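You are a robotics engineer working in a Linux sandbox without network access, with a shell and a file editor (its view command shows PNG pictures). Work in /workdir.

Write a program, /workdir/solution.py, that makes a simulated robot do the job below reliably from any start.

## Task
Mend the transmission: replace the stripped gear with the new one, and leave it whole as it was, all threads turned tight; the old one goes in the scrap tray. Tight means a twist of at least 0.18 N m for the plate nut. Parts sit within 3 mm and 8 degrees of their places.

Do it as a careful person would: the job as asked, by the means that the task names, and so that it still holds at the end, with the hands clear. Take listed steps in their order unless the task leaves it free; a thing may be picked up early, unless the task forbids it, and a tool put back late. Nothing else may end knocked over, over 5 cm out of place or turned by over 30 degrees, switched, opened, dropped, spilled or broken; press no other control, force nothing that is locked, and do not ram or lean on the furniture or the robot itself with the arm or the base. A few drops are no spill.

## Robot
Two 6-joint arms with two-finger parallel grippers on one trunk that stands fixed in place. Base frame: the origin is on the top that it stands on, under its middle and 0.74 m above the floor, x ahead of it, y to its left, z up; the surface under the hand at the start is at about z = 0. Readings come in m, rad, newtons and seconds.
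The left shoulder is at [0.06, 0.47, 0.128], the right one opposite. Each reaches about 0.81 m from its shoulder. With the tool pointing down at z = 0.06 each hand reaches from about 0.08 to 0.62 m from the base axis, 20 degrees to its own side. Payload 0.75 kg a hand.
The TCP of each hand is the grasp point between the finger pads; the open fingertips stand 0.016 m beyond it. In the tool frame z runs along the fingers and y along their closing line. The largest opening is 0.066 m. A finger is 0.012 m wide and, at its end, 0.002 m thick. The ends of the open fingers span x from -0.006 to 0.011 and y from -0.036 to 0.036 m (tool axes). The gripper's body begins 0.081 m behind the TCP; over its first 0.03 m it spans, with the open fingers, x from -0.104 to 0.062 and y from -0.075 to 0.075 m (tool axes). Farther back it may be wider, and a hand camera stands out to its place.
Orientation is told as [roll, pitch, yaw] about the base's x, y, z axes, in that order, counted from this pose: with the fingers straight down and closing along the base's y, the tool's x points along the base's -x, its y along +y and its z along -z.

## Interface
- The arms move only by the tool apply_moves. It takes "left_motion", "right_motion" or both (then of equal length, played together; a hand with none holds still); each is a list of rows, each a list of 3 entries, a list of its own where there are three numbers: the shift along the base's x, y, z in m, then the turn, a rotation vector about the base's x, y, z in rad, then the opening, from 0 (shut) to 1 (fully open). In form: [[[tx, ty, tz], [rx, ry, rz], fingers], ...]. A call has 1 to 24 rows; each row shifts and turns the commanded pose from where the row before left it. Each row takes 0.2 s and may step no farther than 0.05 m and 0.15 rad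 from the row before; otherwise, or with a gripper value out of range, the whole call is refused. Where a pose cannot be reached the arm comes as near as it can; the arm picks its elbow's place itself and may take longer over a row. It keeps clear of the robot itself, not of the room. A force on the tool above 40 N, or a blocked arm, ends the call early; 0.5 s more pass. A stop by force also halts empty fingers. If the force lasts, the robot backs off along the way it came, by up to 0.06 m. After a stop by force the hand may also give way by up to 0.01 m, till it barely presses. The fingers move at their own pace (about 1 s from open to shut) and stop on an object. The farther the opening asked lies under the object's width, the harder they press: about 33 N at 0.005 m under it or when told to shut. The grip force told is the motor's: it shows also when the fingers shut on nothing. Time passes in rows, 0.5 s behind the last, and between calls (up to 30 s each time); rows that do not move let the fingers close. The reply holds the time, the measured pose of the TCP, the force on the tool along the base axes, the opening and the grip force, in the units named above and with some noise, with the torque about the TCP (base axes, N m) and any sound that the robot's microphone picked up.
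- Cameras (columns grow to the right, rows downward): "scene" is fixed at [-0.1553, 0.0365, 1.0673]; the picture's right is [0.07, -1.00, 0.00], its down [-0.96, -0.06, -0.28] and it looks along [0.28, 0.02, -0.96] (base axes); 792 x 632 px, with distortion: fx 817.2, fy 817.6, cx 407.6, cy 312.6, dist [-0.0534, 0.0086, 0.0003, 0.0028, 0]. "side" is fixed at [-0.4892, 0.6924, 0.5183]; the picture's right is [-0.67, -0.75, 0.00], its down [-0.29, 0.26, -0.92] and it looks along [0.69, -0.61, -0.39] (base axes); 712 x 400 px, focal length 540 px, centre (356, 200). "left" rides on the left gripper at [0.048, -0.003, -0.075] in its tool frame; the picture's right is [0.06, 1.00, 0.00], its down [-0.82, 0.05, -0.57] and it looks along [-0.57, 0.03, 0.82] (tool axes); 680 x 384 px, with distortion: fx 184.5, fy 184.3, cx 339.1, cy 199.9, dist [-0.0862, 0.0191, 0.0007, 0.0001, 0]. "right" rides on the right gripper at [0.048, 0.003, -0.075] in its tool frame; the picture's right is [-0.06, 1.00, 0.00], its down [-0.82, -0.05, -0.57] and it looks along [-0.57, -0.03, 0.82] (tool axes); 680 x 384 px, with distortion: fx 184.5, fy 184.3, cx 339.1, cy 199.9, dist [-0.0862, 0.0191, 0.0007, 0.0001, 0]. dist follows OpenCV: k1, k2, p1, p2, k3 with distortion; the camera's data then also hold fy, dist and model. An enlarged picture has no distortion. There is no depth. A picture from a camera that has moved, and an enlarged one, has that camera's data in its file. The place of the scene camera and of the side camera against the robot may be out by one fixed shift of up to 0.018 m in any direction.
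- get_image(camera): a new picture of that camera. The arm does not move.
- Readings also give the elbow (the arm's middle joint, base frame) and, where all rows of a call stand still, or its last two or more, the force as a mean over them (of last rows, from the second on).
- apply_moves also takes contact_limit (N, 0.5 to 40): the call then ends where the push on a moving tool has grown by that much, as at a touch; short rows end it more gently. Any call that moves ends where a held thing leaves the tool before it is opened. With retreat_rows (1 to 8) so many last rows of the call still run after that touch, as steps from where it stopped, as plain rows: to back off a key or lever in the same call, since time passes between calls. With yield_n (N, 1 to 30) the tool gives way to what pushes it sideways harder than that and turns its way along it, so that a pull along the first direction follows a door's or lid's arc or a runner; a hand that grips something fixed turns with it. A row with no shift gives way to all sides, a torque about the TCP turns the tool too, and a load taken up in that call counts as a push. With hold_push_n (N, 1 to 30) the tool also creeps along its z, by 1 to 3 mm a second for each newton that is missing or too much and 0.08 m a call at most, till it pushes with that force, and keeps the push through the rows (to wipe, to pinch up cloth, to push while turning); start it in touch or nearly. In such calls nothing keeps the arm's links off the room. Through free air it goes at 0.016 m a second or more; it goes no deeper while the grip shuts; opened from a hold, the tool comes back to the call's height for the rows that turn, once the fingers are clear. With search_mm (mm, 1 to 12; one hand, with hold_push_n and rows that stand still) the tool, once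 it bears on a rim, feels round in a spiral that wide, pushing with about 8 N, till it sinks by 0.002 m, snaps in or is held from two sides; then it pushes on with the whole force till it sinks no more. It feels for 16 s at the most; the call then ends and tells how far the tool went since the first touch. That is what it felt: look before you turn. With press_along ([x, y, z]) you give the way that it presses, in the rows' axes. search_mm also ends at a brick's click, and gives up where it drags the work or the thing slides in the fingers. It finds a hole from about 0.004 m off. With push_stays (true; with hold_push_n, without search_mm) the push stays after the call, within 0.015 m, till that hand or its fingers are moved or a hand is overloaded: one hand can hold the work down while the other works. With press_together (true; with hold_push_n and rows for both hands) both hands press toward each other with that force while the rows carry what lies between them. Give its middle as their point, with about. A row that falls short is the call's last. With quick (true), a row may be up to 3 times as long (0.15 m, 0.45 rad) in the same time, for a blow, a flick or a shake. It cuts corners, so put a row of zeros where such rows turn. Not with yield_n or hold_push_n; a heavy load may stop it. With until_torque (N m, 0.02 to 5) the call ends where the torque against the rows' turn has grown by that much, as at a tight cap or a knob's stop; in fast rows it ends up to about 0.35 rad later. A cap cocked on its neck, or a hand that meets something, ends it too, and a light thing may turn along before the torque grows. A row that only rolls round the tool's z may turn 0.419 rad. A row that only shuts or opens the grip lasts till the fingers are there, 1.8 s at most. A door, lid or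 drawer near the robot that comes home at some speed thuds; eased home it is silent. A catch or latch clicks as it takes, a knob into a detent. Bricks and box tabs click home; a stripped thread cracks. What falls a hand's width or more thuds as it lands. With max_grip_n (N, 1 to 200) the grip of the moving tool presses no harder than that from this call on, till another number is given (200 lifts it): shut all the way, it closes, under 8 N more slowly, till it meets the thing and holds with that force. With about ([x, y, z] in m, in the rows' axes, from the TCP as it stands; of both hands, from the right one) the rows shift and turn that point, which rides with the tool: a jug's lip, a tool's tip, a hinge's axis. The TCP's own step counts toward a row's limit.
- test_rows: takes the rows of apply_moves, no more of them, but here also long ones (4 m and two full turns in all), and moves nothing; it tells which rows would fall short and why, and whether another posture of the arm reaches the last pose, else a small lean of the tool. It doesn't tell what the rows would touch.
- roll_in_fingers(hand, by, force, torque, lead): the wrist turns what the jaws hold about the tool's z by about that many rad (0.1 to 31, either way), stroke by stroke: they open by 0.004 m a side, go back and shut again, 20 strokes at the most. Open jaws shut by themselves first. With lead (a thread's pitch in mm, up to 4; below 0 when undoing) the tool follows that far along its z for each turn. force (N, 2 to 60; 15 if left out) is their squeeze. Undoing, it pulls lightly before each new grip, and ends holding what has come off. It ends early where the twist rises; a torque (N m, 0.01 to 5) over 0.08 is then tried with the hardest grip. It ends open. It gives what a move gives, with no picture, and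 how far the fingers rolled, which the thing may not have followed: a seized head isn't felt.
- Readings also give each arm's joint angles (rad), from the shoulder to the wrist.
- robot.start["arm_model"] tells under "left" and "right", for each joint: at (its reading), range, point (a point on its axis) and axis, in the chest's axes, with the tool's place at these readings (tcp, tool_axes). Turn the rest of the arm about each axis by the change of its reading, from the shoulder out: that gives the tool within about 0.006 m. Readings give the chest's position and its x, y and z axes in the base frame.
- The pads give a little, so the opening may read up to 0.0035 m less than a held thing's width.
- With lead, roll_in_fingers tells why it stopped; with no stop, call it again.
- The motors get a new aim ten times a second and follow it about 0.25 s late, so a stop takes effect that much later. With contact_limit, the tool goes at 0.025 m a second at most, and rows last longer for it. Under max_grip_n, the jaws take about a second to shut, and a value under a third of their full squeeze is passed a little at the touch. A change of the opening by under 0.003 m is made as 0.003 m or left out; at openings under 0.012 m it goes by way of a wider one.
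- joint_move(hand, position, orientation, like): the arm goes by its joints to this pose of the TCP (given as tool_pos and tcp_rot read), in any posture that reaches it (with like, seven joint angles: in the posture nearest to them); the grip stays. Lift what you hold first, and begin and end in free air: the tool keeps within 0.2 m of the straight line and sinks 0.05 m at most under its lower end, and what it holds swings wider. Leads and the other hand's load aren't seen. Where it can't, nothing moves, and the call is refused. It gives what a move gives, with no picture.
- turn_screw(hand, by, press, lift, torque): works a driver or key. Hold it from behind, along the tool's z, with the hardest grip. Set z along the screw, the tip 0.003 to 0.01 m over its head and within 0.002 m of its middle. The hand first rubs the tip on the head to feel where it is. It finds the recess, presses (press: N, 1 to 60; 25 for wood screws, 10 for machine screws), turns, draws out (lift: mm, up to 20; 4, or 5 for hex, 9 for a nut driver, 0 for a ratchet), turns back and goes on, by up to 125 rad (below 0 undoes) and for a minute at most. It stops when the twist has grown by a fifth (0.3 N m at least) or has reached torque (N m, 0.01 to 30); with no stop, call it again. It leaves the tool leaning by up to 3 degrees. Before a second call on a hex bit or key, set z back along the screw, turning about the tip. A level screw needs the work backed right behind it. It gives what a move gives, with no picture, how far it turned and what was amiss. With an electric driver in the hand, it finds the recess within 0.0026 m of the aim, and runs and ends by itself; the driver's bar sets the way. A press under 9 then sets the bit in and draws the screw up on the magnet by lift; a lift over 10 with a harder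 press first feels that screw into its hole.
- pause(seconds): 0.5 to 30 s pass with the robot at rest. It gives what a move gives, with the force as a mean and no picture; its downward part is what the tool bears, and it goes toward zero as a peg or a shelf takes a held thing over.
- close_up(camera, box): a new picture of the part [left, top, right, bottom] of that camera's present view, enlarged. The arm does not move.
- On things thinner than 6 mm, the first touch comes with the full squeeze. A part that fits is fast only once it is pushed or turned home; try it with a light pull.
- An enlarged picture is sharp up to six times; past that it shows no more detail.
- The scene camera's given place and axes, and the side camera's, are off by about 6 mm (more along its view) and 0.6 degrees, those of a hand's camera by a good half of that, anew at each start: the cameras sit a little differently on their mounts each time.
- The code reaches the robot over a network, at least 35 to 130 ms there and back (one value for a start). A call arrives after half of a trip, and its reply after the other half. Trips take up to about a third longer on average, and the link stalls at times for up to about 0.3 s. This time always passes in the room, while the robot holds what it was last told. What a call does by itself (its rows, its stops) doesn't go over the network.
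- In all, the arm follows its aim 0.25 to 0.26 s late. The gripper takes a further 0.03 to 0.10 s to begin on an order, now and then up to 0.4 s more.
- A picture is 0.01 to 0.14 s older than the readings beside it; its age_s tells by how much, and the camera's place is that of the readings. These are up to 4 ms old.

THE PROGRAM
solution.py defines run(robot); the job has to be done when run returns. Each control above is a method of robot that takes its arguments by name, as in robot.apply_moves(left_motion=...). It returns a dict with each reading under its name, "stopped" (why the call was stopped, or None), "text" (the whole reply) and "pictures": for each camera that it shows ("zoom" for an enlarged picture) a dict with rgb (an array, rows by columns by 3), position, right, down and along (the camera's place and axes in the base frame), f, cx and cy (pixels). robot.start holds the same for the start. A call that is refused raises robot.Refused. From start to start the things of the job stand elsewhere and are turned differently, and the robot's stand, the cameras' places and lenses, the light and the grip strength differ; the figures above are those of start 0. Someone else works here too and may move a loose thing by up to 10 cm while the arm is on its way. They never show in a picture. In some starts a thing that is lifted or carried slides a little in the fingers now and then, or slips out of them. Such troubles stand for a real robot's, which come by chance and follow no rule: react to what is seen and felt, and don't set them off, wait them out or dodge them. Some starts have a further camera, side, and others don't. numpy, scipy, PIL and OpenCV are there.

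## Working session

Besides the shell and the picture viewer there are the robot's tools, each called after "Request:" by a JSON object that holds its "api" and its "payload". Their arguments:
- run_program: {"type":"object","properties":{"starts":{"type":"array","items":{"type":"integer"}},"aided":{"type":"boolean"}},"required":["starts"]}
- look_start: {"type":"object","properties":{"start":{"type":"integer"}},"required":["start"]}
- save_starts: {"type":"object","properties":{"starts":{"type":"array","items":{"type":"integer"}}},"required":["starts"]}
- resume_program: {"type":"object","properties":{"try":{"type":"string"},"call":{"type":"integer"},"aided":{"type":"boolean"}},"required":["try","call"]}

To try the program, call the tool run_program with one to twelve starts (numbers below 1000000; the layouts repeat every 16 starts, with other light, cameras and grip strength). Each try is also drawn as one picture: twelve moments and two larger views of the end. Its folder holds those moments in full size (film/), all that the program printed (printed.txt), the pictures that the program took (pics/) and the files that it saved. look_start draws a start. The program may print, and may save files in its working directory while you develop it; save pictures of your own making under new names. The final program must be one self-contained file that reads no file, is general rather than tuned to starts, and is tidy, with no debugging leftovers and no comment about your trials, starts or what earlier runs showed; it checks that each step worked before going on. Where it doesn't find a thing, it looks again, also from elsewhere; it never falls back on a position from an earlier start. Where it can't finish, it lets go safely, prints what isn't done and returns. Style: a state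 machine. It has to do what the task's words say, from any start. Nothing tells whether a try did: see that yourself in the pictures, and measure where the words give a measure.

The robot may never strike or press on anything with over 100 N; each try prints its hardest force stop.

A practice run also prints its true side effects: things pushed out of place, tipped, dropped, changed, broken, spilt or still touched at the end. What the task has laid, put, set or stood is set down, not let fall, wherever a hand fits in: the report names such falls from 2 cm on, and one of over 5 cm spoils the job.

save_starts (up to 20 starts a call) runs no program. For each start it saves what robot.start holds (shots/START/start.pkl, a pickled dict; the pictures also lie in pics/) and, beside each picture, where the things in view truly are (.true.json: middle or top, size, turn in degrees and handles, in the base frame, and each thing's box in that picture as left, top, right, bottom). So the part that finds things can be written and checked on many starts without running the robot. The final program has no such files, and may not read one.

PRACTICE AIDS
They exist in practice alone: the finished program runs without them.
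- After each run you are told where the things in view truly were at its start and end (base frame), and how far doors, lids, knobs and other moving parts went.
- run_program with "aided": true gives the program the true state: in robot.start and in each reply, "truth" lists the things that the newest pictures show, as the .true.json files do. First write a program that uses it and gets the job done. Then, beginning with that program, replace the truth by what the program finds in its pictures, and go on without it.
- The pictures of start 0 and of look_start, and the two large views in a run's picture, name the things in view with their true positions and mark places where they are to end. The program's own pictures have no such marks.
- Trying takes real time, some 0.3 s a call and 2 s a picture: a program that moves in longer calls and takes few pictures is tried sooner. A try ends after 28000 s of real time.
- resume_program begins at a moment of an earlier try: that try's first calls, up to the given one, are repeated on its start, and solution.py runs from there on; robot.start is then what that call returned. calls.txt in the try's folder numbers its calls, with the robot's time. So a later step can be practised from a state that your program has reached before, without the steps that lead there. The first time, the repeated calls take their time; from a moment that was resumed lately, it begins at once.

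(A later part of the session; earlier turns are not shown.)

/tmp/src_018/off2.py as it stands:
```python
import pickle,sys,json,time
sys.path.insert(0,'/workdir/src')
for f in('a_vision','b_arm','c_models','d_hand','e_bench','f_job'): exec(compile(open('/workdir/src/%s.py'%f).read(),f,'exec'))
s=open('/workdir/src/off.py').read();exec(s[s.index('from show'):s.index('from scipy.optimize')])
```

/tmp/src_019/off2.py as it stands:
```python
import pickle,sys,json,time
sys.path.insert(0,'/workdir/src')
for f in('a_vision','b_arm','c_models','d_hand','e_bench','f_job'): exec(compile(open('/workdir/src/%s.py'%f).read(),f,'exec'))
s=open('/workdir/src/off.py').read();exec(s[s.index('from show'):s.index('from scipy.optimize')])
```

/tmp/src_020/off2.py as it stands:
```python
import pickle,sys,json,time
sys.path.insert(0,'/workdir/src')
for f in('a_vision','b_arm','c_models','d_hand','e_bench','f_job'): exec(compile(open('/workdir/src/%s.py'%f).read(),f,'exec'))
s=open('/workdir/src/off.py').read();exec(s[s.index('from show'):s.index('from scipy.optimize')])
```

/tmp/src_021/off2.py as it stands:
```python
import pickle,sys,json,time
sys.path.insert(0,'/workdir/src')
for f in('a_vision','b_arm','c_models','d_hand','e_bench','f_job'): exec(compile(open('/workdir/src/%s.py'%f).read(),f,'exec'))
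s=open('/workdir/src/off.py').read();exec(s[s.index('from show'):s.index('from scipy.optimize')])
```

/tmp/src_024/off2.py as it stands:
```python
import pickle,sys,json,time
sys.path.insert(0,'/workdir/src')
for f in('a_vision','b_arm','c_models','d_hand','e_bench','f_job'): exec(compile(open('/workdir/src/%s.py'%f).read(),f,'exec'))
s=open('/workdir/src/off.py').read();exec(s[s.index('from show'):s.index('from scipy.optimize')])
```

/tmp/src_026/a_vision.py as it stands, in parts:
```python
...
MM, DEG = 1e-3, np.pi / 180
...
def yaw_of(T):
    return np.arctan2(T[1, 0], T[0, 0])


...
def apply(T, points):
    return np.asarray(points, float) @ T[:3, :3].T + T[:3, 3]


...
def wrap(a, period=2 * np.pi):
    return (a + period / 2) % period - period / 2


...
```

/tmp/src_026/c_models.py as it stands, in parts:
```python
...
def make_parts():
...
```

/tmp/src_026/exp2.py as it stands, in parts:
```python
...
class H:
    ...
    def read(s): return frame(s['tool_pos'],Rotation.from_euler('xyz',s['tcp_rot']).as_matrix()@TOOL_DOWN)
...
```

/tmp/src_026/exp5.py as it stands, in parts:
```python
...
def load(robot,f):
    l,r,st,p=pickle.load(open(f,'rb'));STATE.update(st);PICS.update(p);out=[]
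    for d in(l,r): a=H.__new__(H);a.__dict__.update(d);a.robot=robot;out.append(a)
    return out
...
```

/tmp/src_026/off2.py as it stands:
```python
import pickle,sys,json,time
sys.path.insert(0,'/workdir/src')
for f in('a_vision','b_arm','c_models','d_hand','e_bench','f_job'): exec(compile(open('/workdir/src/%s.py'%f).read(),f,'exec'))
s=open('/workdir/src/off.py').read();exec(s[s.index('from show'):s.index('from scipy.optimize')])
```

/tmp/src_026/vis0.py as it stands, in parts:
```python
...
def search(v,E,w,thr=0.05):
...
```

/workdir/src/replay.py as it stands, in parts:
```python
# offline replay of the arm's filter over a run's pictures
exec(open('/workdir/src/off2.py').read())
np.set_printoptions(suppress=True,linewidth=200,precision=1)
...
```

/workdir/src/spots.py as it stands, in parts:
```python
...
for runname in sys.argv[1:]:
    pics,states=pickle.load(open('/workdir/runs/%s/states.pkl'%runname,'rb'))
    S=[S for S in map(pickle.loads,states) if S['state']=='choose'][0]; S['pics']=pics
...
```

View /workdir/runs/026_start125/film.png

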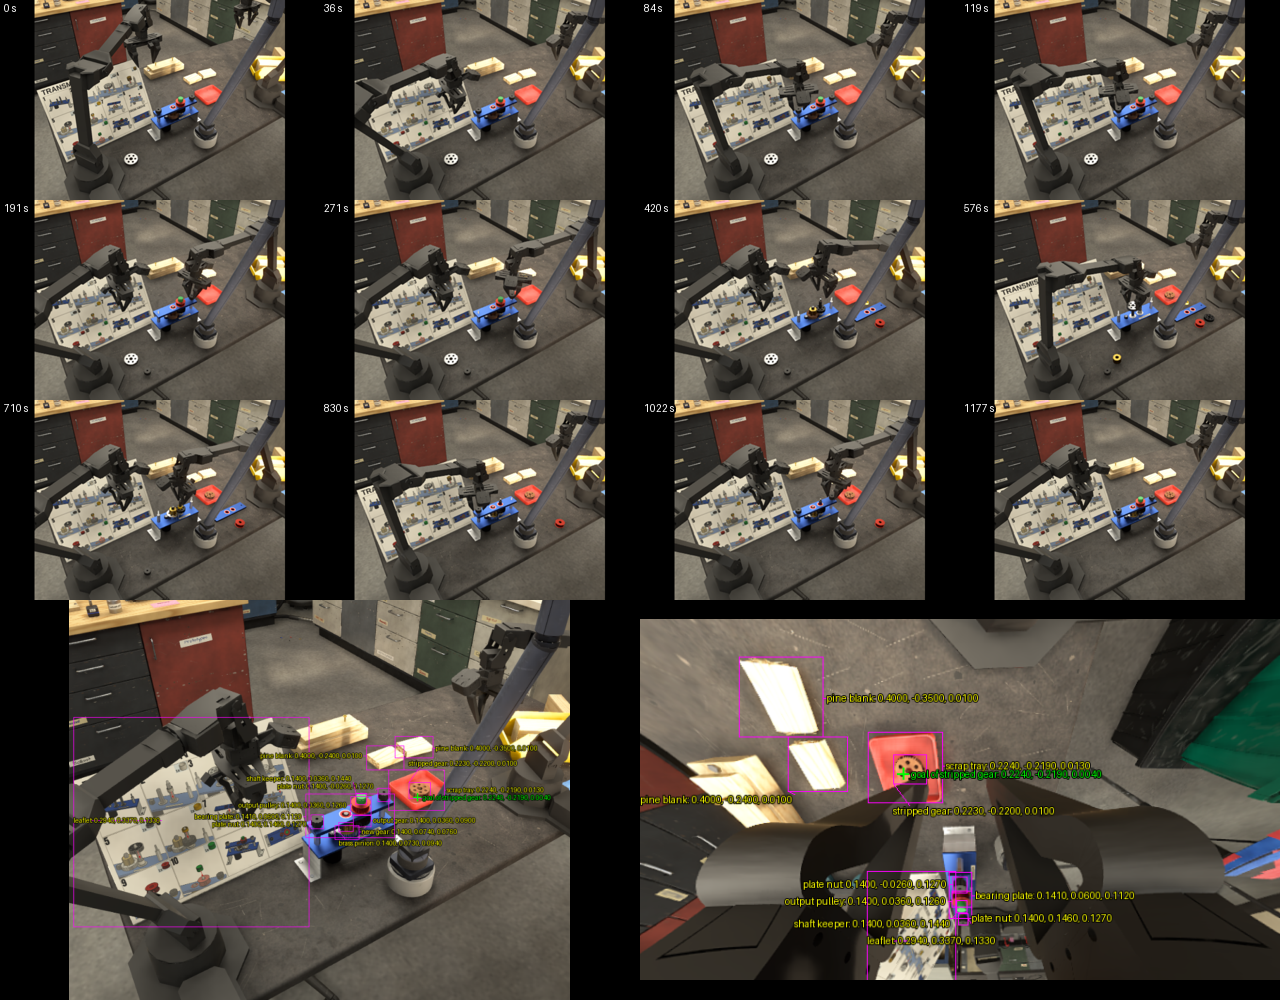

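```bash
cd /workdir && grep -n "=====" runs/026_start127/log.txt | grep -E "scrap|fit plate|press_home plate"; awk '/===== [0-9]+ scrap/{f=1} f{print} /===== [0-9]+ choose old/{if(f)exit}' runs/026_start127/log.txt | cut -c1-230; awk '/===== [0-9]+ fit plate/{f=1} f{print} /press_home plate/{if(f)exit}' runs/026_start127/log.txt | cut -c1-215
```

```text
424:===== 382 scrap old gear
624:===== 550 fit plate
697:===== 614 press_home plate
===== 382 scrap old gear
383 r rise<travel<scrap t526 [133.9  66.5 181.6] [  2.8   3.5 -58.5] load [132.3  70.5 166.2] [-0.6 -5.6 88.8] lag [ 1.9  2.5 23.5] F [2.6, 13.8, 1.4] Mz 0.04 w 0.0519 32.4 
384 r travel<scrap t530 [ 141.7 -252.4   84.7] [ 0.3  1.6 89.9] load [ 141.7 -256.1   69.2] [   0.5   -2.6 -122.7] lag [-0.3  3.9  3.9] F [0.9, 4.8, -2.3] Mz 0.0 w 0.0519 32.6 
385 r travel<scrap t531 [ 222.4 -213.    85. ] [  0.4  -0.1 169.8] load [ 225.5 -213.6   69.4] [ -0.5  -1.2 -42.8] lag [3.  9.4 5.4] F [-1.9, -4.3, -1.6] Mz 0.01 w 0.0519 33.0 
386 r scrap t532 [ 219.3 -216.1   87.6] [  0.1  -1.3 170.2] load [ 222.2 -216.6   71.9] [ -0.9  -0.1 -42.4] lag [0.5 4.5 7.4] F [2.5, 4.8, -2.1] Mz 0.01 w 0.0519 33.1 
387     sight_lying scrap tray True share 1.00 n 59 strain 0.5 fits 1 1.1s moved [0.2 0.1 0.1] [ 0.02  0.02 -0.  ] at [ 228.4 -214.7    0. ] 1.2 off [ 4.7 -0.6  0. ]
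389 r set_down<scrap t533 [ 224.1 -215.5   53. ] [  0.   -1.3 170.3] load [ 227.  -215.9   37.3] [ -0.8  -0.1 -42.2] lag [1.6 4.7 1.7] F [0.1, 0.1, 1.0] Mz 0.0 w 0.0519 32.5 
390     sight_held old gear True share 0.88 n 185 strain 0.0 fits 1 1.0s grasp [ 3.1 -0.1 15.7] [ -0.2  -1.1 147.5] change [-0.1 -0.   0.  -0.2 -0.1 -0. ]
391 r set_down<scrap t535 [ 225.9 -214.7   30.5] [ -0.5  -0.6 170.2] load [ 228.8 -215.    14.8] [ -0.1  -0.3 -42.4] lag [-0.2  4.9  0.7] F [0.9, 0.1, 1.2] Mz 0.0 w 0.0519 32.8 
392 r settle<set_down<scrap t536 [ 225.1 -214.8   26.6] [ -0.4  -0.8 169.9] load [ 227.9 -215.1   10.9] [ -0.2  -0.2 -42.7] lag [0.  5.3 0.8] F [1.1, 0.7, 0.2] Mz 0.06 w 0.0519 32.7 
393 r set_down<scrap t537 [ 224.5 -214.7   20.9] [ -0.6  -0.7 169.8] load [ 227.4 -214.9    5.2] [ -0.   -0.2 -42.8] lag [1.1 5.3 0.5] F [-0.7, -0.5, 4.8] Mz -0.02 w 0.0519 32.8 
394 r set_down<scrap t538 [ 224.9 -214.1   20.5] [ -0.8  -0.6 169.6] load [ 227.8 -214.3    4.8] [  0.1  -0.2 -42.9] lag [4.  8.5 0.3] F [-4.7, -7.2, 16.1] Mz 0.02 w 0.0519 33.0 
395 r set_fingers<let_go<set_down t539 [ 225.8 -211.8   21.2] [ -1.4  -0.4 169.7] load [ 228.8 -211.9    5.5] [  0.8  -0.1 -42.9] lag [1.6 7.1 5.5] F [0.1, 0.2, -0.4] Mz 0.02 w 0.0649 0.1 
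396 r set_down<scrap t541 [ 227.4 -208.2   75.3] [ -2.3  -0.1 169.5] lag [2.7 7.9 9.2] F [-0.8, 0.2, -3.5] Mz -0.04 w 0.0649 0.1 
397     sight_lying old gear True share 0.89 n 229 strain 0.4 fits 1 0.8s moved [-0.   0.  -0.1] [-0.   -0.01  0.01] at [ 229.2 -214.5    4. ] -42.4 off [ 1.3 -0.2  0. ]
===== 397 choose old gear
===== 550 fit plate
551 r rise<travel<fit t710 [  63.2 -220.   129.8] [-0.1  0.2 89.7] load [  63.4 -219.8  112.7] [ 0.4 -0.  -0.5] lag [-0.8  9.5 10.1] F [0.5, 1.7, -4.5] Mz -0.01 w 0.0435 32.9 
552 r travel<fit t712 [ 140.5 -249.6  162.7] [ 0.1  0.1 89.9] load [ 140.6 -249.4  145.6] [ 0.4  0.2 -0.3] lag [ 0.6  7.4 10.4] F [0.5, 0.7, -5.0] Mz 0.04 w 0.0435 33.0 
553 r travel<fit t716 [135.7  60.9 188.6] [-0.9 -3.7 91.6] load [136.   62.3 171.6] [ 4.3 -0.7  1.3] lag [-2.9  6.4 11.8] F [-1.3, -9.7, -4.9] Mz -0.03 w 0.0435 33.2 
554     sight_held plate True share 0.97 n 153 strain 0.0 fits 1 0.1s grasp [-0.2 -0.1 17. ] [  0.7   0.1 -90.3] change [ 0.1 -0.1 -0.   0.  -0.   0.1]
554     sight_fixed plate False share 0.00 n 0 strain 0.0 fits 9 1.4s moved [0. 0. 0.] [0. 0. 0.]
555 r fit t718 [ 85.7  58.7 187.4] [-0.2 -1.9 92.3] load [ 85.8  59.5 170.5] [ 2.6 -0.1  2. ] lag [-0.   5.8 12. ] F [-0.3, -8.6, -5.3] Mz -0.01 w 0.0435 32.9 
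556     sight_held plate True share 0.94 n 151 strain 0.0 fits 1 0.1s grasp [-0.2 -0.  17. ] [  0.7   0.2 -90.2] change [ 0.   0.1  0.1 -0.1 -0.  -0. ]
556     sight_fixed plate True share 0.95 n 82 strain 0.7 fits 1 0.0s moved [ 0.2 -0.4 -0.1] [ 0.01  0.11 -0.02]
557 r travel<fit t720 [137.8  62.1 186.8] [-0.6 -3.6 90.9] load [138.   63.4 169.9] [ 4.3 -0.4  0.6] lag [-0.7  6.  10.7] F [-0.8, -9.6, -4.5] Mz 0.02 w 0.0435 32.2 
558 r fit t721 [136.5  59.8 168.7] [-0.1  1.4 91.2] load [136.6  59.6 151.7] [-0.8  0.   0.9] lag [-1.5  6.1 11. ] F [-1.7, -11.0, -5.3] Mz 0.01 w 0.0435 32.5 
559     sight_held plate True share 0.98 n 157 strain 0.1 fits 1 0.1s grasp [-0.2 -0.1 16.9] [  0.7   0.  -90.3] change [ 0.  -0.1 -0.1  0.1 -0.   0.2]
559     sight_fixed plate False share 0.00 n 0 strain 0.0 fits 9 1.3s moved [0. 0. 0.] [0. 0. 0.]
560 r settle<fit t723 [136.5  60.9 162.3] [-0.1  1.6 91.3] load [136.7  60.6 145.5] [-0.9 -0.1  1. ] lag [-1.7  5.4  7.9] F [-0.6, -2.5, -0.9] Mz -0.06 w 0.0435 32.4 
561 r settle<fit t724 [136.3  60.1 162. ] [ 0.   1.9 91.3] load [136.4  59.7 145.1] [-1.2  0.   1. ] lag [-1.2  4.3 15.8] F [0.1, -1.1, -3.7] Mz -0.02 w 0.0435 32.6 
562 r settle<fit t725 [136.2  61.9 161.1] [-0.   1.4 91.3] load [136.4  61.7 144.3] [-0.7 -0.   1. ] lag [-0.8  4.5 16.7] F [1.3, 6.8, 1.4] Mz 0.01 w 0.0435 32.6 
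563 r fit t726 [136.1  59.9 151.8] [-0.2  2.  91.4] load [136.2  59.4 135. ] [-1.3 -0.1  1.1] lag [-0.5  2.2 17.9] F [2.6, 17.7, 3.6] Mz 0.04 w 0.0435 32.8 
564     sight_held plate True share 0.94 n 151 strain 0.8 fits 1 0.1s grasp [-0.2 -0.1 16.9] [  0.1   0.2 -90.2] change [-0.6  0.2  0.  -0.   0.  -0. ]
564     sight_fixed plate False share 0.00 n 0 strain 0.0 fits 9 1.4s moved [0. 0. 0.] [0. 0. 0.]
565 r settle<fit t728 [136.1  59.7 152.1] [ 0.2  1.1 91.5] load [136.2  59.5 135.2] [-1.   0.4  1.2] lag [-0.8  2.9 15.2] F [2.2, 13.7, 5.8] Mz -0.02 w 0.0435 32.9 
566 r settle<fit t729 [136.2  59.7 152.3] [ 0.1  1.  91.5] load [136.3  59.6 135.5] [-0.9  0.3  1.2] lag [-0.3  6.6  6.2] F [0.6, -0.4, 6.2] Mz 0.01 w 0.0435 32.9 
567 r settle<fit t730 [136.2  59.8 152.3] [ 0.1  1.  91.4] load [136.3  59.7 135.5] [-0.8  0.3  1.1] lag [-0.9  6.5  6.9] F [-0.7, -3.2, 3.3] Mz 0.0 w 0.0435 33.5 
568 r settle<fit t730 [136.3  60.1 152.1] [ 0.1  1.  91.5] load [136.3  60.  135.2] [-0.9  0.3  1.2] lag [-1.   6.5  7.4] F [-0.5, -10.8, -1.7] Mz 0.0 w 0.0435 32.6 
569 r settle<fit t731 [136.2  60.2 152.1] [ 0.1  1.  91.5] load [136.3  60.1 135.2] [-0.9  0.3  1.2] lag [-0.9  7.   7.3] F [-2.1, -9.8, -0.7] Mz 0.02 w 0.0435 32.8 
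570 r settle<fit t732 [136.5  61.4 152.4] [-0.1  0.6 91.5] load [136.6  61.4 135.6] [-0.5  0.1  1.2] lag [-1.1  5.5 14.3] F [0.1, 1.2, -1.1] Mz 0.07 w 0.0435 32.8 
571 r slide_down<fit t733 [136.   62.4 149.8] [-0.3 -0.8 91.6] load [136.1  62.8 133. ] [ 0.9 -0.1  1.4] lag [-1.3  0.7  4.7] F [2.9, 19.9, 4.4] Mz -0.01 w 0.0435 33.0 
572 r slide_down<fit t735 [135.3  62.8 140.3] [-0.3  0.  91.9] load [135.5  63.  123.4] [ 0.1 -0.1  1.6] lag [0.6 4.2 4.1] F [-1.2, -6.1, 0.7] Mz 0.01 w 0.0435 32.6 
573 r slide_down<fit t736 [135.3  62.5 134.1] [-0.2 -0.1 91.8] load [135.4  62.7 117.2] [ 0.2 -0.   1.6] lag [ 0.2  1.  -6.3] F [1.1, 10.9, 16.1] Mz 0.0 w 0.0435 33.0 
574 r slide_down<fit t738 [135.3  62.6 134. ] [-0.3 -0.7 91.8] load [135.5  63.  117.1] [ 0.8 -0.1  1.6] lag [  0.2   1.1 -12.4] F [0.1, 7.2, 19.3] Mz -0.03 w 0.0435 32.9 
575 r jiggle<slide_down<fit t741 [135.5  62.5 134.1] [ 0.  -1.  92.3] load [135.6  62.9 117.3] [1.1 0.2 2.1] lag [-2.   1.1 -2.2] F [1.1, 1.9, 5.2] Mz 0.08 w 0.0435 32.4 
576 r fit t743 [134.9  59.5 153.2] [ 0.1  1.4 91.8] load [135.   59.3 136.4] [-1.3  0.2  1.6] lag [ 0.7  6.1 10.5] F [-1.4, -8.8, -4.0] Mz 0.02 w 0.0435 32.8 
577     sight_held plate True share 0.97 n 154 strain 9.0 fits 3 0.2s grasp [-0.9 -0.1 16.3] [  6.4   0.1 -90.3] change [ 6.3 -0.  -0.  -0.   0.8  0.6]
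577     sight_fixed plate False share 0.00 n 0 strain 0.0 fits 9 1.3s moved [0. 0. 0.] [0. 0. 0.]
578 r settle<fit t746 [135.7  60.7 151.5] [ 0.1  6.4 91.6] load [135.8  59.8 135.2] [-0.1  0.2  1.3] lag [-1.3  4.4  5.9] F [-1.2, -5.9, -1.3] Mz 0.01 w 0.0435 32.9 
579 r settle<fit t746 [135.3  60.7 151.5] [-0.1  6.7 91.6] load [135.5  59.8 135.2] [-0.3 -0.   1.3] lag [0.3 3.6 6.1] F [-1.8, -6.7, -1.3] Mz 0.02 w 0.0435 32.8 
580 r settle<fit t747 [135.3  60.9 151.6] [-0.1  6.9 91.7] load [135.5  59.9 135.3] [-0.5 -0.   1.4] lag [0.5 3.5 6.2] F [-0.9, -6.5, -1.5] Mz -0.02 w 0.0435 32.7 
581 r settle<fit t748 [135.3  60.7 151.7] [-0.1  6.9 91.7] load [135.5  59.7 135.4] [-0.5  0.   1.4] lag [1.1 2.8 5.2] F [1.1, 13.1, 10.7] Mz 0.01 w 0.0435 32.8 
582 r slide_down<fit t749 [135.3  60.3 151.4] [-0.2  6.  91.9] load [135.5  59.6 135.1] [ 0.4 -0.1  1.6] lag [ 1.   3.  -5.4] F [0.2, 7.3, 13.3] Mz -0.06 w 0.0435 32.8 
583 r jiggle<slide_down<fit t753 [134.9  60.1 150.3] [ 0.1  5.5 92.9] load [135.   59.5 134. ] [0.9 0.2 2.5] lag [-0.8 -0.1 -1.3] F [0.6, 2.3, 4.6] Mz 0.11 w 0.0435 31.9 
584 r fit t754 [134.6  60.7 150.7] [ 0.2  7.2 92.7] load [134.7  59.6 134.4] [-0.8  0.3  2.3] lag [ 1.4  2.6 10.4] F [-1.4, -5.5, -5.9] Mz 0.11 w 0.0435 32.6 
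585     sight_held plate True share 0.93 n 147 strain 20.1 fits 1 0.1s grasp [-1.1 -0.1 15.8] [  3.2   0.1 -90.1] change [-3.1 -0.   0.2 -0.1  0.2  0.5]
585     sight_fixed plate False share 0.00 n 0 strain 0.0 fits 9 1.3s moved [0. 0. 0.] [0. 0. 0.]
586 r settle<fit t756 [134.9  59.7 151.4] [ 0.2  4.1 91.7] load [135.   59.7 135.6] [-0.8  0.3  1.5] lag [ 2.4  2.4 15.4] F [1.5, 13.9, 4.3] Mz 0.0 w 0.0435 32.6 
587 r settle<fit t757 [134.9  59.6 151.3] [ 0.1  4.  91.7] load [135.   59.6 135.5] [-0.7  0.2  1.5] lag [4.9 4.1 5.5] F [-1.4, 1.9, 5.2] Mz -0.01 w 0.0435 32.6 
588 r settle<fit t758 [134.9  59.6 151.2] [ 0.2  4.2 91.7] load [134.9  59.6 135.3] [-0.9  0.3  1.5] lag [6.5 3.8 4.9] F [-2.1, -7.5, -0.2] Mz 0.01 w 0.0435 33.7 
589 r settle<fit t759 [135.   59.8 151.3] [ 0.2  4.2 91.7] load [135.   59.7 135.5] [-1.   0.3  1.5] lag [7.9 3.5 4.5] F [-3.5, -8.6, 0.1] Mz -0.03 w 0.0435 32.7 
590 r settle<fit t760 [135.1  59.7 151.3] [ 0.1  4.4 91.7] load [135.1  59.6 135.5] [-1.1  0.2  1.5] lag [9.5 4.6 4.2] F [-3.5, -10.8, 0.5] Mz 0.02 w 0.0435 33.1 
591 r settle<fit t760 [135.3  59.9 151.3] [ 0.1  4.3 91.5] load [135.4  59.8 135.5] [-1.1  0.2  1.4] lag [9.8 5.4 4. ] F [-2.4, -5.1, 4.5] Mz -0.05 w 0.0435 32.9 
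592 r slide_down<fit t762 [135.7  59.3 151.5] [-0.1  3.  91.5] load [135.8  59.6 135.6] [0.3 0.  1.4] lag [10.1  2.4  4.2] F [-0.4, 9.2, 11.0] Mz -0.01 w 0.0435 32.8 
593 r jiggle<slide_down<fit t766 [135.6  59.  150.9] [ 0.2  2.5 92. ] load [135.6  59.4 135. ] [0.7 0.3 1.9] lag [ 5.7 -0.4 -1.8] F [-1.7, 1.8, 6.0] Mz 0.04 w 0.0435 32.7 
594 r fit t767 [136.2  59.8 150.4] [ 0.2  4.4 91.7] load [136.2  59.7 134.6] [-1.2  0.3  1.5] lag [8.3 3.4 9.3] F [-2.4, -8.5, -3.5] Mz -0.02 w 0.0435 32.6 
595     sight_held plate True share 0.95 n 151 strain 8.5 fits 1 0.1s grasp [-1.  -0.1 15.7] [  1.2   0.1 -90.1] change [-2.  -0.   0.   0.  -0.   0.1]
595     sight_fixed plate False share 0.00 n 0 strain 0.0 fits 9 1.3s moved [0. 0. 0.] [0. 0. 0.]
596 r settle<fit t769 [136.2  59.3 151.2] [-0.   2.1 91.2] load [136.3  59.7 135.5] [-0.9  0.   1.1] lag [ 4.5  2.2 17.2] F [1.1, 14.6, 3.2] Mz 0.03 w 0.0435 33.1 
597 r settle<fit t770 [136.4  59.2 151.3] [ 0.1  1.9 91.1] load [136.5  59.7 135.6] [-0.7  0.2  1. ] lag [4.8 6.7 3.6] F [-3.3, -10.5, 3.2] Mz -0.03 w 0.0435 33.2 
598 r settle<fit t771 [136.6  59.3 151.1] [ 0.1  2.  91.1] load [136.6  59.8 135.4] [-0.8  0.2  1. ] lag [3.7 4.5 4. ] F [-1.4, -2.0, 3.1] Mz 0.0 w 0.0435 32.7 
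599 r settle<fit t771 [136.4  59.3 151.1] [-0.2  2.1 91.1] load [136.5  59.8 135.4] [-0.9 -0.1  1. ] lag [3.2 4.5 3.8] F [-1.8, -5.5, 0.5] Mz 0.01 w 0.0435 33.2 
600 r settle<fit t772 [136.4  59.3 151.1] [-0.1  2.  91.2] load [136.5  59.8 135.4] [-0.8  0.   1.1] lag [3.2 4.5 3.6] F [-0.9, -0.3, 5.8] Mz 0.01 w 0.0435 32.5 
601 r settle<fit t773 [136.7  59.3 151.1] [ 0.4  2.  91. ] load [136.6  59.8 135.4] [-0.8  0.4  0.9] lag [2.7 4.6 3.4] F [-0.2, 1.2, 7.5] Mz -0.03 w 0.0435 32.9 
602 r slide_down<fit t774 [136.7  58.8 151.7] [ 0.1  0.6 91.2] load [136.7  59.6 136. ] [0.6 0.1 1.1] lag [2.  3.  5.2] F [0.2, 11.5, 10.2] Mz -0.02 w 0.0435 33.2 
603 r jiggle<slide_down<fit t778 [136.8  58.7 151.5] [ 0.4  0.3 91.6] load [136.7  59.6 135.8] [0.9 0.5 1.5] lag [ 4.  -0.5 -2. ] F [-1.5, 2.2, 5.8] Mz 0.03 w 0.0435 32.9 
604 r fit t779 [136.7  59.3 150.9] [ 0.2  2.5 91.4] load [136.7  59.7 135.2] [-1.3  0.2  1.3] lag [2.2 4.3 8.2] F [-2.4, -8.3, -3.1] Mz 0.03 w 0.0435 32.5 
605     sight_held plate True share 0.93 n 148 strain 1.1 fits 1 0.1s grasp [-1.  -0.1 15.7] [  0.5   0.  -90. ] change [-0.7 -0.1  0.1 -0.  -0.  -0. ]
605     sight_fixed plate False share 0.00 n 0 strain 0.0 fits 9 1.4s moved [0. 0. 0.] [0. 0. 0.]
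606 r settle<fit t782 [136.9  59.  151.2] [ 0.4  1.3 91.3] load [136.9  59.6 135.4] [-0.8  0.4  1.3] lag [ 3.4  3.  18.1] F [0.5, 15.8, 2.5] Mz -0.05 w 0.0435 32.8 
607 r settle<fit t782 [137.1  59.2 151.1] [ 0.3  1.6 91.4] load [137.1  59.7 135.4] [-1.2  0.3  1.3] lag [3.4 5.2 2.8] F [-3.1, -9.4, 2.3] Mz -0.06 w 0.0435 32.9 
608 r settle<fit t783 [137.5  60.5 150.8] [ 0.2  1.5 91.5] load [137.5  61.1 135. ] [-1.1  0.2  1.5] lag [2.7 6.9 3.8] F [-1.1, -5.7, 0.9] Mz -0.03 w 0.0435 32.7 
609 r settle<fit t784 [138.5  62.6 150.5] [-0.2  0.8 91.3] load [138.6  63.3 134.7] [-0.3 -0.2  1.3] lag [ 0.5  4.5 26.5] F [1.8, 14.7, 1.3] Mz 0.01 w 0.0435 33.6 
610 r settle<fit t785 [138.1  60.5 151.1] [-0.1  1.3 91.3] load [138.1  61.2 135.4] [-0.8 -0.1  1.3] lag [-0.2  4.8 15. ] F [-1.7, -3.8, -3.5] Mz 0.01 w 0.0435 33.3 
611 r settle<fit t786 [138.   61.6 149.7] [ 0.4  1.1 91.3] load [137.9  62.3 133.9] [-0.6  0.4  1.2] lag [1.2 5.  6.1] F [-0.5, -2.8, 0.5] Mz -0.03 w 0.0435 32.7 
612 r slide_down<fit t787 [136.4  62.1 137.8] [-0.   0.8 91.7] load [136.4  62.9 122.1] [-0.3 -0.   1.6] lag [ 1.8  0.9 17.8] F [2.0, 16.9, 1.0] Mz -0.03 w 0.0435 32.7 
613 r slide_down<fit t788 [136.4  62.1 126.2] [-0.3  0.9 91.3] load [136.6  62.8 110.5] [-0.4 -0.3  1.2] lag [3.9 1.2 7.1] F [-0.1, 10.0, 2.2] Mz -0.01 w 0.0435 32.9 
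614 r slide_down<fit t790 [136.8  61.8 123.3] [ 0.1  0.4 91.3] load [136.8  62.7 107.6] [0.1 0.1 1.2] lag [4.2 1.5 0.3] F [0.1, 10.9, 12.3] Mz -0.01 w 0.0435 32.6 
===== 614 press_home plate
```

```bash
cd /workdir && cat > /tmp/p.py <<'EOF'
exec(open('/workdir/src/off2.py').read())
import glob,re
name=sys.argv[1]
R=[]
for f in sorted(glob.glob('/workdir/runs/02[1468]_start*')):
    L=open(f+'/log.txt').read().split('\n')
    i=[k for k,l in enumerate(L) if re.match(r'===== \d+ fit '+name+'$',l)]
    j=[k for k,l in enumerate(L) if re.match(r'===== \d+ (press_home|tighten) '+name+'$',l)]
    if not i or not j: continue
    seg=L[i[-1]:j[-1]]
    S=[pickle.loads(s) for s in pickle.load(open(f+'/states.pkl','rb'))[1]][-1]; rig=S['rig']['pose']
    seat=apply(rig,[0,make_parts()[name].y,0])*1e3
    num=lambda l:np.array(re.findall(r'-?\d+\.\d*',re.search(r'load (\[.*?\] \[.*?\])',l).group(1)),float)
    sl=[l for l in seg if ' slide_down' in l]
    k=seg.index(sl[0]); pre=[l for l in seg[:k] if ' load ' in l][-1]
    a,b=num(pre),num(sl[-1]); yaw=yaw_of(rig)/DEG
    jig=sum('jiggle' in l for l in seg); st=sum('settle<fit' in l for l in seg[:k])
    sf=[l.split()[3] for l in seg if 'sight_fixed' in l]
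    R.append([*(a[:2]-seat[:2]),a[3],a[4],*(b[:2]-seat[:2]),b[3],b[4],wrap(b[5]-yaw,30)])
    print(f[-12:],'before',np.round(R[-1][:4],1),'end',np.round(R[-1][4:],1),'jig',jig,'settles',st,''.join(s[0] for s in sf))
R=np.array(R);print(R.mean(0).round(2),R.std(0).round(2))
EOF
python3 /tmp/p.py plate
```

```text
021_start100 before [ 0.1  0.2  0.1 -0. ] end [-0.4  0.5  0.   0.1  0.1] jig 0 settles 6 FTFF
021_start101 before [ 0.3 -1.5 -0.6 -0. ] end [-0.1  0.4  0.4 -0.1 -0.2] jig 0 settles 8 FTFF
021_start102 before [ 0.3 -1.5 -0.4 -0.3] end [-0.5  0.5  0.4 -0.2  0.1] jig 0 settles 8 FTFF
021_start103 before [-0.1  0.6  0.5  0. ] end [-0.1  0.3  0.1  0.1  0. ] jig 0 settles 8 FTFF
021_start104 before [-0.3 -0.2 -0.1 -0. ] end [ 0.4  0.8  0.1 -0.2  0. ] jig 0 settles 2 FTFF
021_start105 before [ 0.2 -1.4 -0.3  0.1] end [0.3 0.6 0.1 0.  0. ] jig 0 settles 9 FTFF
021_start106 before [-0.4 -0.3 -0.2  0.1] end [ 0.1  0.5 -0.   0.   0. ] jig 0 settles 2 FTFF
021_start107 before [-0.1  0.  -0.   0. ] end [ 0.2  0.4  0.2 -0.1  0.2] jig 0 settles 8 FTFF
021_start110 before [ 0.3  1.6  0.5 -0.2] end [ 0.4  0.4  0.6 -0.1  0.2] jig 0 settles 9 FTFF
021_start111 before [ 0.5  0.   0.3 -0.2] end [-0.1 -0.2  0.4 -0.2  0.1] jig 0 settles 3 FTFF
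024_start109 before [-0.1  0.3  0.1 -0.1] end [-0.   0.   0.4 -0.2  0.3] jig 0 settles 5 FTFF
024_start112 before [ 0.2 -0.8 -0.2 -0. ] end [-0.7 -0.7 -0.  -0.   0. ] jig 0 settles 8 FTFF
024_start114 before [-0.3 -0.4 -0.1  0.3] end [ 0.  -0.7  0.2  0.1  0. ] jig 0 settles 7 FTFF
024_start115 before [ 0.2  0.3 -0.2  0. ] end [-0.7 -0.2  0.3 -0.1  0.3] jig 0 settles 3 FTFF
024_start116 before [-0.1 -0.5 -0.2 -0.2] end [ 0.8 -0.3  0.5 -0.3 -0. ] jig 0 settles 3 FTFF
024_start117 before [ 0.1  0.2  0.1 -0.3] end [ 0.   0.4  0.4 -0.1  0. ] jig 0 settles 2 FTFF
024_start118 before [ 0.3 -0.3 -0.  -0.3] end [-0.9 -0.8  0.4 -0.  -0. ] jig 0 settles 7 FTFF
024_start119 before [-0.1 -0.3  0.3  0.1] end [-0.3 -0.3  0.1 -0.1 -0. ] jig 0 settles 2 FTFF
024_start120 before [-0.2 -0.   0.   0.2] end [ 0.3  0.2  0.2 -0.3 -0.2] jig 0 settles 6 FTFF
024_start121 before [ 0.1 -0.3  0.  -0. ] end [-0.5  0.2  0.3  0.  -0.1] jig 0 settles 7 FTFF
024_start122 before [-0.4  0.3  0.2  0.1] end [-0.3  0.4 -0.   0.1 -0.1] jig 0 settles 6 FTFF
026_start108 before [-0.1  0.1  0.  -0.1] end [-0.3 -0.5  0.4  0.1  0. ] jig 0 settles 4 FTFF
026_start113 before [-0.1 -0.2 -0.4 -0.1] end [ 0.3  0.6  0.4 -0.2  0. ] jig 0 settles 2 FTFF
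026_start117 before [-0.2  0.3  0.4  0.1] end [ 0.1 -0.4  0.1 -0.  -0.4] jig 0 settles 3 FTFF
026_start119 before [-0.1  0.3 -0.1  0. ] end [-0.1 -0.5 -0.1  0.   0.1] jig 0 settles 5 FTFF
026_start123 before [-0.1  0.4  0.3  0.1] end [ 0.4  0.8  0.3 -0.1 -0.1] jig 0 settles 2 FTFF
026_start124 before [ 0.2 -1.4 -0.4  0.2] end [ 1.  -0.4  0.1 -0.2  0.1] jig 0 settles 8 FTFF
026_start125 before [0.6 1.9 0.6 0.1] end [1.  0.5 0.6 0.1 0. ] jig 0 settles 8 FTFF
026_start126 before [-0.1  0.4 -0.2  0.2] end [-0.1  0.7  0.2  0.   0.1] jig 0 settles 1 FTFF
026_start127 before [-0.2 -1.9 -0.5  0.1] end [-0.  -0.6  0.1  0.1  0. ] jig 4 settles 9 FTFFFFFF
026_start128 before [-0.1  0.4 -0.1  0.1] end [ 0.4  0.9  0.8 -0.  -0.4] jig 0 settles 4 FTFF
026_start129 before [-0.  -0.1 -0.1  0. ] end [ 0.5 -0.3  0.1 -0.  -0. ] jig 0 settles 5 FTFF
026_start130 before [ 0.1  0.  -0.  -0.1] end [ 0.1  0.6  0.2  0.4 -0.3] jig 0 settles 2 FTFF
[ 0.01 -0.11 -0.02 -0.    0.04  0.12  0.25 -0.04 -0.  ] [0.24 0.8  0.29 0.15 0.44 0.5  0.2  0.14 0.16]
```

```bash
cd /workdir && cat > /tmp/m.py <<'EOF'
import pickle,sys,numpy as np
np.set_printoptions(suppress=True,linewidth=220,precision=2)
M=pickle.load(open('/workdir/runs/%s/moves.pkl'%sys.argv[1],'rb'))
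for m in M:
    if int(sys.argv[2])<=m['n']<=int(sys.argv[3]):
        d=np.degrees
        print(m['n'],m['where'][:16].ljust(16),'q',d(m['q'])[[1,2,4]],'dq',d(m['q']-m['before'])[[0,1,2,4]],'lead',d(m['rows'][-1]-m['q'])[[0,1,2,4]],'drift',d(m['drift'])[[0,1,2,4]],'fr',m['friction'][[0,1,2,4]],m['F'])
EOF
python3 /tmp/m.py 026_start127 549 614 | cut -c1-200;  grep -n "fit plate" runs/026_start12[459]/log.txt
```

```text
549 pick_up          q [ -7.22 136.88  50.31] dq [ 0.06 -3.84 -2.2   6.32] lead [ 0.28 -0.47 -1.8   0.42] drift [ 0.33  0.43 -1.23  0.56] fr [1.01 0.85 1.09 1.03] [0.3, 0.4, -6.2]
551 rise<travel<fit  q [-17.29 127.34  69.51] dq [  0.12 -10.07  -9.55  19.2 ] lead [ 0.26 -0.06 -1.94  0.16] drift [ 0.33  0.43 -1.23  0.56] fr [1.01 0.85 1.09 1.03] [0.5, 1.7, -4.5]
552 travel<fit       q [-23.08 125.61  77.01] dq [-19.6   -5.79  -1.73   7.5 ] lead [ 0.37 -0.27 -1.77  0.19] drift [ 0.33  0.55 -1.13  0.25] fr [1.01 0.85 1.09 1.03] [0.5, 0.7, -5.0]
553 travel<fit       q [35.95 44.13 95.51] dq [ 10.75  59.03 -81.48  18.5 ] lead [ 0.39  0.69 -3.39  0.9 ] drift [ 0.42  0.47 -0.98  0.1 ] fr [1.01 0.85 1.09 1.03] [-1.3, -9.7, -4.9]
555 fit              q [36.18 43.89 97.42] dq [ 5.26  0.23 -0.24  1.92] lead [-0.05  0.89 -3.87  1.4 ] drift [ 0.34  0.81 -1.5   0.39] fr [1.01 0.85 1.09 1.03] [-0.3, -8.6, -5.3]
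557 travel<fit       q [36.49 43.49 95.63] dq [-5.56  0.32 -0.4  -1.79] lead [ 0.07  0.78 -3.36  0.93] drift [ 0.07  1.06 -1.5   0.78] fr [1.01 0.85 1.09 1.03] [-0.8, -9.6, -4.5]
558 fit              q [ 40.96  38.95 100.81] dq [ 0.22  4.46 -4.54  5.18] lead [ 0.27  1.43 -4.73  1.99] drift [ 0.14  1.14 -1.5   0.97] fr [1.01 0.85 1.09 1.03] [-1.7, -11.0, -5.3]
560 settle<fit       q [41.22 39.7  99.96] dq [ 0.01  0.27  0.75 -0.85] lead [ 0.13  1.12 -3.55  1.29] drift [ 0.13  1.5  -1.5   1.36] fr [1.01 0.85 1.09 1.03] [-0.6, -2.5, -0.9]
561 settle<fit       q [ 41.25  39.72 100.2 ] dq [-0.02  0.03  0.02  0.24] lead [ 0.16  0.31 -3.62  1.47] drift [ 0.13  1.5  -1.5   1.44] fr [1.01 0.86 1.48 0.93] [0.1, -1.1, -3.7]
562 settle<fit       q [41.28 39.83 99.61] dq [ 0.02  0.03  0.1  -0.59] lead [ 0.11  0.31 -3.82  1.63] drift [ 0.13  1.5  -1.5   1.36] fr [1.01 0.86 1.6  0.81] [1.3, 6.8, 1.4]
563 fit              q [40.79 42.52 97.99] dq [ 0.08 -0.49  2.69 -1.62] lead [ 0.06 -0.37 -2.8   1.56] drift [ 0.13  1.5  -1.5   1.5 ] fr [1.01 0.86 1.6  0.6 ] [2.6, 17.7, 3.6]
565 settle<fit       q [39.7  44.41 96.33] dq [-0.2  -1.08  1.89 -1.66] lead [ 0.08 -0.28 -2.41  1.14] drift [ 0.13  1.5  -1.5   1.5 ] fr [1.01 0.86 1.19 0.6 ] [2.2, 13.7, 5.8]
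566 settle<fit       q [39.55 44.64 96.11] dq [ 0.03 -0.15  0.22 -0.22] lead [ 0.15  1.3  -3.5   1.22] drift [ 0.18  1.5  -1.5   1.39] fr [0.92 0.85 0.86 0.76] [0.6, -0.4, 6.2]
567 settle<fit       q [39.56 44.63 96.1 ] dq [ 0.    0.   -0.01 -0.01] lead [ 0.18  1.32 -3.66  1.39] drift [ 0.18  1.5  -1.5   1.39] fr [0.92 0.88 1.27 0.76] [-0.7, -3.2, 3.3]
568 settle<fit       q [39.71 44.41 96.2 ] dq [-0.    0.15 -0.22  0.11] lead [ 0.18  1.19 -3.57  1.29] drift [ 0.18  1.5  -1.5   1.39] fr [0.92 0.91 1.6  0.76] [-0.5, -10.8, -1.7]
569 settle<fit       q [39.71 44.4  96.2 ] dq [ 0.    0.   -0.01 -0.01] lead [ 0.18  1.2  -3.57  1.13] drift [ 0.18  1.5  -1.5   1.39] fr [0.92 0.92 1.6  0.76] [-2.1, -9.8, -0.7]
570 settle<fit       q [39.72 44.3  95.92] dq [ 0.03  0.02 -0.1  -0.28] lead [ 0.15  0.32 -3.3   1.2 ] drift [ 0.18  1.5  -1.5   1.34] fr [0.92 0.93 1.6  0.82] [0.1, 1.2, -1.1]
571 slide_down<fit   q [38.31 47.34 92.87] dq [ 0.08 -1.42  3.03 -3.05] lead [ 0.1   0.68 -2.1   1.74] drift [ 0.18  1.5  -1.5   1.36] fr [0.92 0.93 1.6  0.79] [2.9, 19.9, 4.4]
572 slide_down<fit   q [39.11 47.74 92.47] dq [ 0.12  0.8   0.4  -0.39] lead [ 0.05  1.38 -3.25  1.78] drift [ 0.18  1.5  -1.5   1.36] fr [0.92 0.93 1.6  0.79] [-1.2, -6.1, 0.7]
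573 slide_down<fit   q [38.79 49.49 90.91] dq [-0.05 -0.31  1.75 -1.56] lead [-0.11  1.57 -1.61  1.24] drift [ 0.18  1.5  -1.5   1.36] fr [0.92 0.93 1.6  0.79] [1.1, 10.9, 16.1]
574 slide_down<fit   q [38.24 50.5  89.9 ] dq [-0.   -0.56  1.01 -1.01] lead [-0.11  2.1  -1.38  1.05] drift [ 0.18  1.5  -1.5   1.36] fr [0.92 0.93 1.6  0.79] [0.1, 7.2, 19.3]
575 jiggle<slide_dow q [37.92 51.04 89.4 ] dq [-0.15 -0.32  0.54 -0.5 ] lead [ 0.33  1.43 -2.11  1.88] drift [ 0.18  1.5  -1.5   1.36] fr [0.92 0.93 1.6  0.79] [1.1, 1.9, 5.2]
576 fit              q [39.99 43.69 97.09] dq [ 0.15  2.07 -7.35  7.69] lead [ 0.05  1.13 -4.07  1.59] drift [ 0.18  1.5  -1.5   1.36] fr [0.92 0.93 1.6  0.79] [-1.4, -8.8, -4.0]
578 settle<fit       q [ 47.69  30.03 108.03] dq [  0.17   7.7  -13.66  10.94] lead [ 0.32  3.81 -8.5   4.62] drift [ 0.18  1.5  -1.5   1.36] fr [0.92 0.93 1.6  0.79] [-1.2, -5.9, -1.3]
579 settle<fit       q [ 48.1   29.28 108.6 ] dq [ 0.15  0.41 -0.75  0.57] lead [ 0.05  3.4  -7.75  4.2 ] drift [ 0.19  1.5  -1.5   1.5 ] fr [0.92 0.93 1.6  0.79] [-1.8, -6.7, -1.3]
580 settle<fit       q [ 48.51  28.51 109.11] dq [ 0.    0.4  -0.77  0.52] lead [-0.08  3.   -6.98  3.69] drift [ 0.19  1.5  -1.5   1.5 ] fr [0.92 0.93 1.6  0.79] [-0.9, -6.5, -1.5]
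581 settle<fit       q [ 48.53  28.45 109.2 ] dq [ 0.    0.03 -0.06  0.08] lead [-0.16  3.09 -6.93  3.78] drift [ 0.12  1.5  -1.5   1.5 ] fr [1.06 1.06 1.6  1.57] [1.1, 13.1, 10.7]
582 slide_down<fit   q [ 46.54  32.21 106.51] dq [ 0.   -2.    3.76 -2.69] lead [-0.17  2.33 -3.32  1.64] drift [ 0.12  1.5  -1.5   1.5 ] fr [1.06 1.06 1.6  1.57] [0.2, 7.3, 13.3]
583 jiggle<slide_dow q [ 45.55  34.23 105.01] dq [-0.06 -0.99  2.02 -1.5 ] lead [ 0.18  2.1  -3.58  2.82] drift [ 0.12  1.5  -1.5   1.5 ] fr [1.06 1.06 1.6  1.57] [0.6, 2.3, 4.6]
584 fit              q [ 49.03  27.71 109.79] dq [ 0.07  3.49 -6.52  4.77] lead [-0.02  3.78 -9.39  5.21] drift [ 0.12  1.5  -1.5   1.5 ] fr [1.06 1.06 1.6  1.57] [-1.4, -5.5, -5.9]
586 settle<fit       q [ 43.41  37.91 102.12] dq [-0.22 -5.62 10.2  -7.67] lead [-0.24 -0.01 -2.99  1.44] drift [ 0.12  1.5  -1.5   1.5 ] fr [1.06 1.06 1.6  1.57] [1.5, 13.9, 4.3]
587 settle<fit       q [ 43.21  38.29 101.83] dq [-0.   -0.2   0.38 -0.29] lead [-0.34  1.97 -4.72  2.42] drift [ 0.02  1.5  -1.5   1.5 ] fr [1.06 1.06 1.6  1.57] [-1.4, 1.9, 5.2]
588 settle<fit       q [ 43.48  37.82 102.22] dq [ 0.    0.28 -0.47  0.39] lead [-0.48  1.76 -4.25  2.04] drift [-0.09  1.5  -1.5   1.5 ] fr [1.29 1.15 1.6  1.6 ] [-2.1, -7.5, -0.2]
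589 settle<fit       q [ 43.64  37.51 102.42] dq [-0.01  0.15 -0.3   0.19] lead [-0.61  1.65 -3.94  1.84] drift [-0.2  1.5 -1.5  1.5] fr [1.52 1.2  1.6  1.6 ] [-3.5, -8.6, 0.1]
590 settle<fit       q [ 43.8   37.21 102.69] dq [ 0.03  0.17 -0.3   0.27] lead [-0.76  1.52 -3.64  1.21] drift [-0.3  1.5 -1.5  1.5] fr [1.6  1.24 1.6  1.6 ] [-3.5, -10.8, 0.5]
591 settle<fit       q [ 43.8   37.21 102.62] dq [-0.02  0.   -0.01 -0.07] lead [-0.86  1.53 -3.64  0.93] drift [-0.42  1.5  -1.5   1.5 ] fr [1.6  1.25 1.6  1.6 ] [-2.4, -5.1, 4.5]
592 slide_down<fit   q [41.8  40.8  99.72] dq [-0.05 -2.01  3.59 -2.9 ] lead [-0.91  0.69 -2.11  0.69] drift [-0.52  1.5  -1.5   1.39] fr [1.6  1.27 1.6  1.6 ] [-0.4, 9.2, 11.0]
593 jiggle<slide_dow q [41.08 42.21 98.59] dq [-0.11 -0.72  1.41 -1.13] lead [-0.41  1.83 -2.97  2.43] drift [-0.52  1.5  -1.5   1.39] fr [1.6  1.27 1.6  1.6 ] [-1.7, 1.8, 6.0]
594 fit              q [ 43.93  37.16 102.69] dq [ 0.02  2.85 -5.05  4.1 ] lead [-0.59  1.79 -5.13  2.65] drift [-0.52  1.5  -1.5   1.39] fr [1.6  1.27 1.6  1.6 ] [-2.4, -8.5, -3.5]
596 settle<fit       q [40.7  42.82 97.93] dq [-0.04 -3.23  5.67 -4.75] lead [-0.49 -0.55 -2.32  0.97] drift [-0.52  1.5  -1.5   1.39] fr [1.6  1.27 1.6  1.6 ] [1.1, 14.6, 3.2]
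597 settle<fit       q [40.46 43.24 97.58] dq [-0.09 -0.24  0.42 -0.36] lead [-0.43  1.8  -3.92  1.29] drift [-0.52  1.5  -1.5   1.35] fr [1.6  1.25 1.24 1.6 ] [-3.3, -10.5, 3.2]
598 settle<fit       q [40.64 42.94 97.82] dq [ 0.01  0.18 -0.3   0.24] lead [-0.16  1.65 -3.77  1.85] drift [-0.52  1.5  -1.5   1.5 ] fr [1.6  1.3  1.6  1.41] [-1.4, -2.0, 3.1]
599 settle<fit       q [40.64 42.94 97.82] dq [ 0.1 -0.  -0.   0. ] lead [-0.18  1.68 -3.77  1.86] drift [-0.45  1.5  -1.5   1.5 ] fr [1.6  1.32 1.6  1.44] [-1.8, -5.5, 0.5]
600 settle<fit       q [40.64 42.94 97.82] dq [-0.04  0.   -0.   -0.  ] lead [-0.39  1.7  -3.77  1.87] drift [-0.43  1.5  -1.5   1.5 ] fr [1.6  1.35 1.6  1.47] [-0.9, -0.3, 5.8]
601 settle<fit       q [40.64 42.94 97.82] dq [-0.18  0.    0.   -0.  ] lead [-0.25  1.72 -3.77  1.87] drift [-0.43  1.5  -1.5   1.5 ] fr [1.6  1.38 1.6  1.5 ] [-0.2, 1.2, 7.5]
602 slide_down<fit   q [38.84 46.04 95.12] dq [ 0.03 -1.8   3.1  -2.7 ] lead [ 0.02  0.75 -2.32  1.14] drift [-0.43  1.5  -1.5   1.5 ] fr [1.6  1.4  1.6  1.53] [0.2, 11.5, 10.2]
603 jiggle<slide_dow q [38.54 46.61 94.6 ] dq [-0.15 -0.3   0.57 -0.51] lead [-0.28  1.41 -2.14  1.99] drift [-0.43  1.5  -1.5   1.5 ] fr [1.6  1.4  1.6  1.53] [-1.5, 2.2, 5.8]
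604 fit              q [41.24 41.91 98.73] dq [ 0.23  2.69 -4.7   4.12] lead [-0.05  1.39 -4.1   2.1 ] drift [-0.43  1.5  -1.5   1.5 ] fr [1.6  1.4  1.6  1.53] [-2.4, -8.3, -3.1]
606 settle<fit       q [39.77 44.49 96.49] dq [-0.19 -1.47  2.58 -2.24] lead [-0.24 -0.26 -3.05  1.42] drift [-0.43  1.5  -1.5   1.5 ] fr [1.6  1.4  1.6  1.53] [0.5, 15.8, 2.5]
607 settle<fit       q [40.2  43.72 97.13] dq [ 0.02  0.44 -0.77  0.64] lead [-0.07  1.59 -3.45  1.41] drift [-0.43  1.5  -1.5   1.5 ] fr [1.6  1.34 1.19 1.35] [-3.1, -9.4, 2.3]
608 settle<fit       q [40.51 43.22 97.19] dq [ 0.03  0.31 -0.5   0.06] lead [-0.04  1.29 -3.09  0.63] drift [-0.36  1.5  -1.5   1.31] fr [1.6  1.35 1.53 1.09] [-1.1, -5.7, 0.9]
609 settle<fit       q [40.32 43.63 96.21] dq [ 0.02 -0.2   0.41 -0.98] lead [ 0.01 -0.84 -3.53  1.33] drift [-0.31  1.41 -1.5   1.09] fr [1.6  1.33 1.6  1.39] [1.8, 14.7, 1.3]
610 settle<fit       q [40.2  43.71 96.72] dq [ 0.02 -0.11  0.08  0.51] lead [ 0.02  0.38 -3.57  1.58] drift [-0.26  1.42 -1.5   1.36] fr [1.6  1.33 1.6  1.02] [-1.7, -3.8, -3.5]
611 settle<fit       q [40.33 43.76 96.39] dq [-0.19  0.13  0.05 -0.33] lead [-0.04  1.38 -3.66  1.72] drift [-0.23  1.42 -1.5   1.36] fr [1.6  1.33 1.6  1.01] [-0.5, -2.8, 0.5]
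612 slide_down<fit   q [39.73 47.11 93.28] dq [ 0.32 -0.6   3.35 -3.11] lead [-0.09 -0.67 -2.19  1.55] drift [-0.23  1.43 -1.5   1.36] fr [1.6  1.33 1.6  1.01] [2.0, 16.9, 1.0]
613 slide_down<fit   q [39.74 49.3  91.22] dq [ 0.1   0.01  2.18 -2.06] lead [-0.33  0.26 -1.79  1.2 ] drift [-0.23  1.43 -1.5   1.36] fr [1.6  1.33 1.6  1.01] [-0.1, 10.0, 2.2]
614 slide_down<fit   q [39.2  50.82 89.78] dq [-0.23 -0.54  1.53 -1.44] lead [-0.36  0.81 -1.51  0.85] drift [-0.23  1.43 -1.5   1.36] fr [1.6  1.33 1.6  1.01] [0.1, 10.9, 12.3]
runs/026_start124/log.txt:666:===== 590 fit plate
runs/026_start125/log.txt:675:===== 591 fit plate
runs/026_start129/log.txt:620:===== 546 fit plate
```

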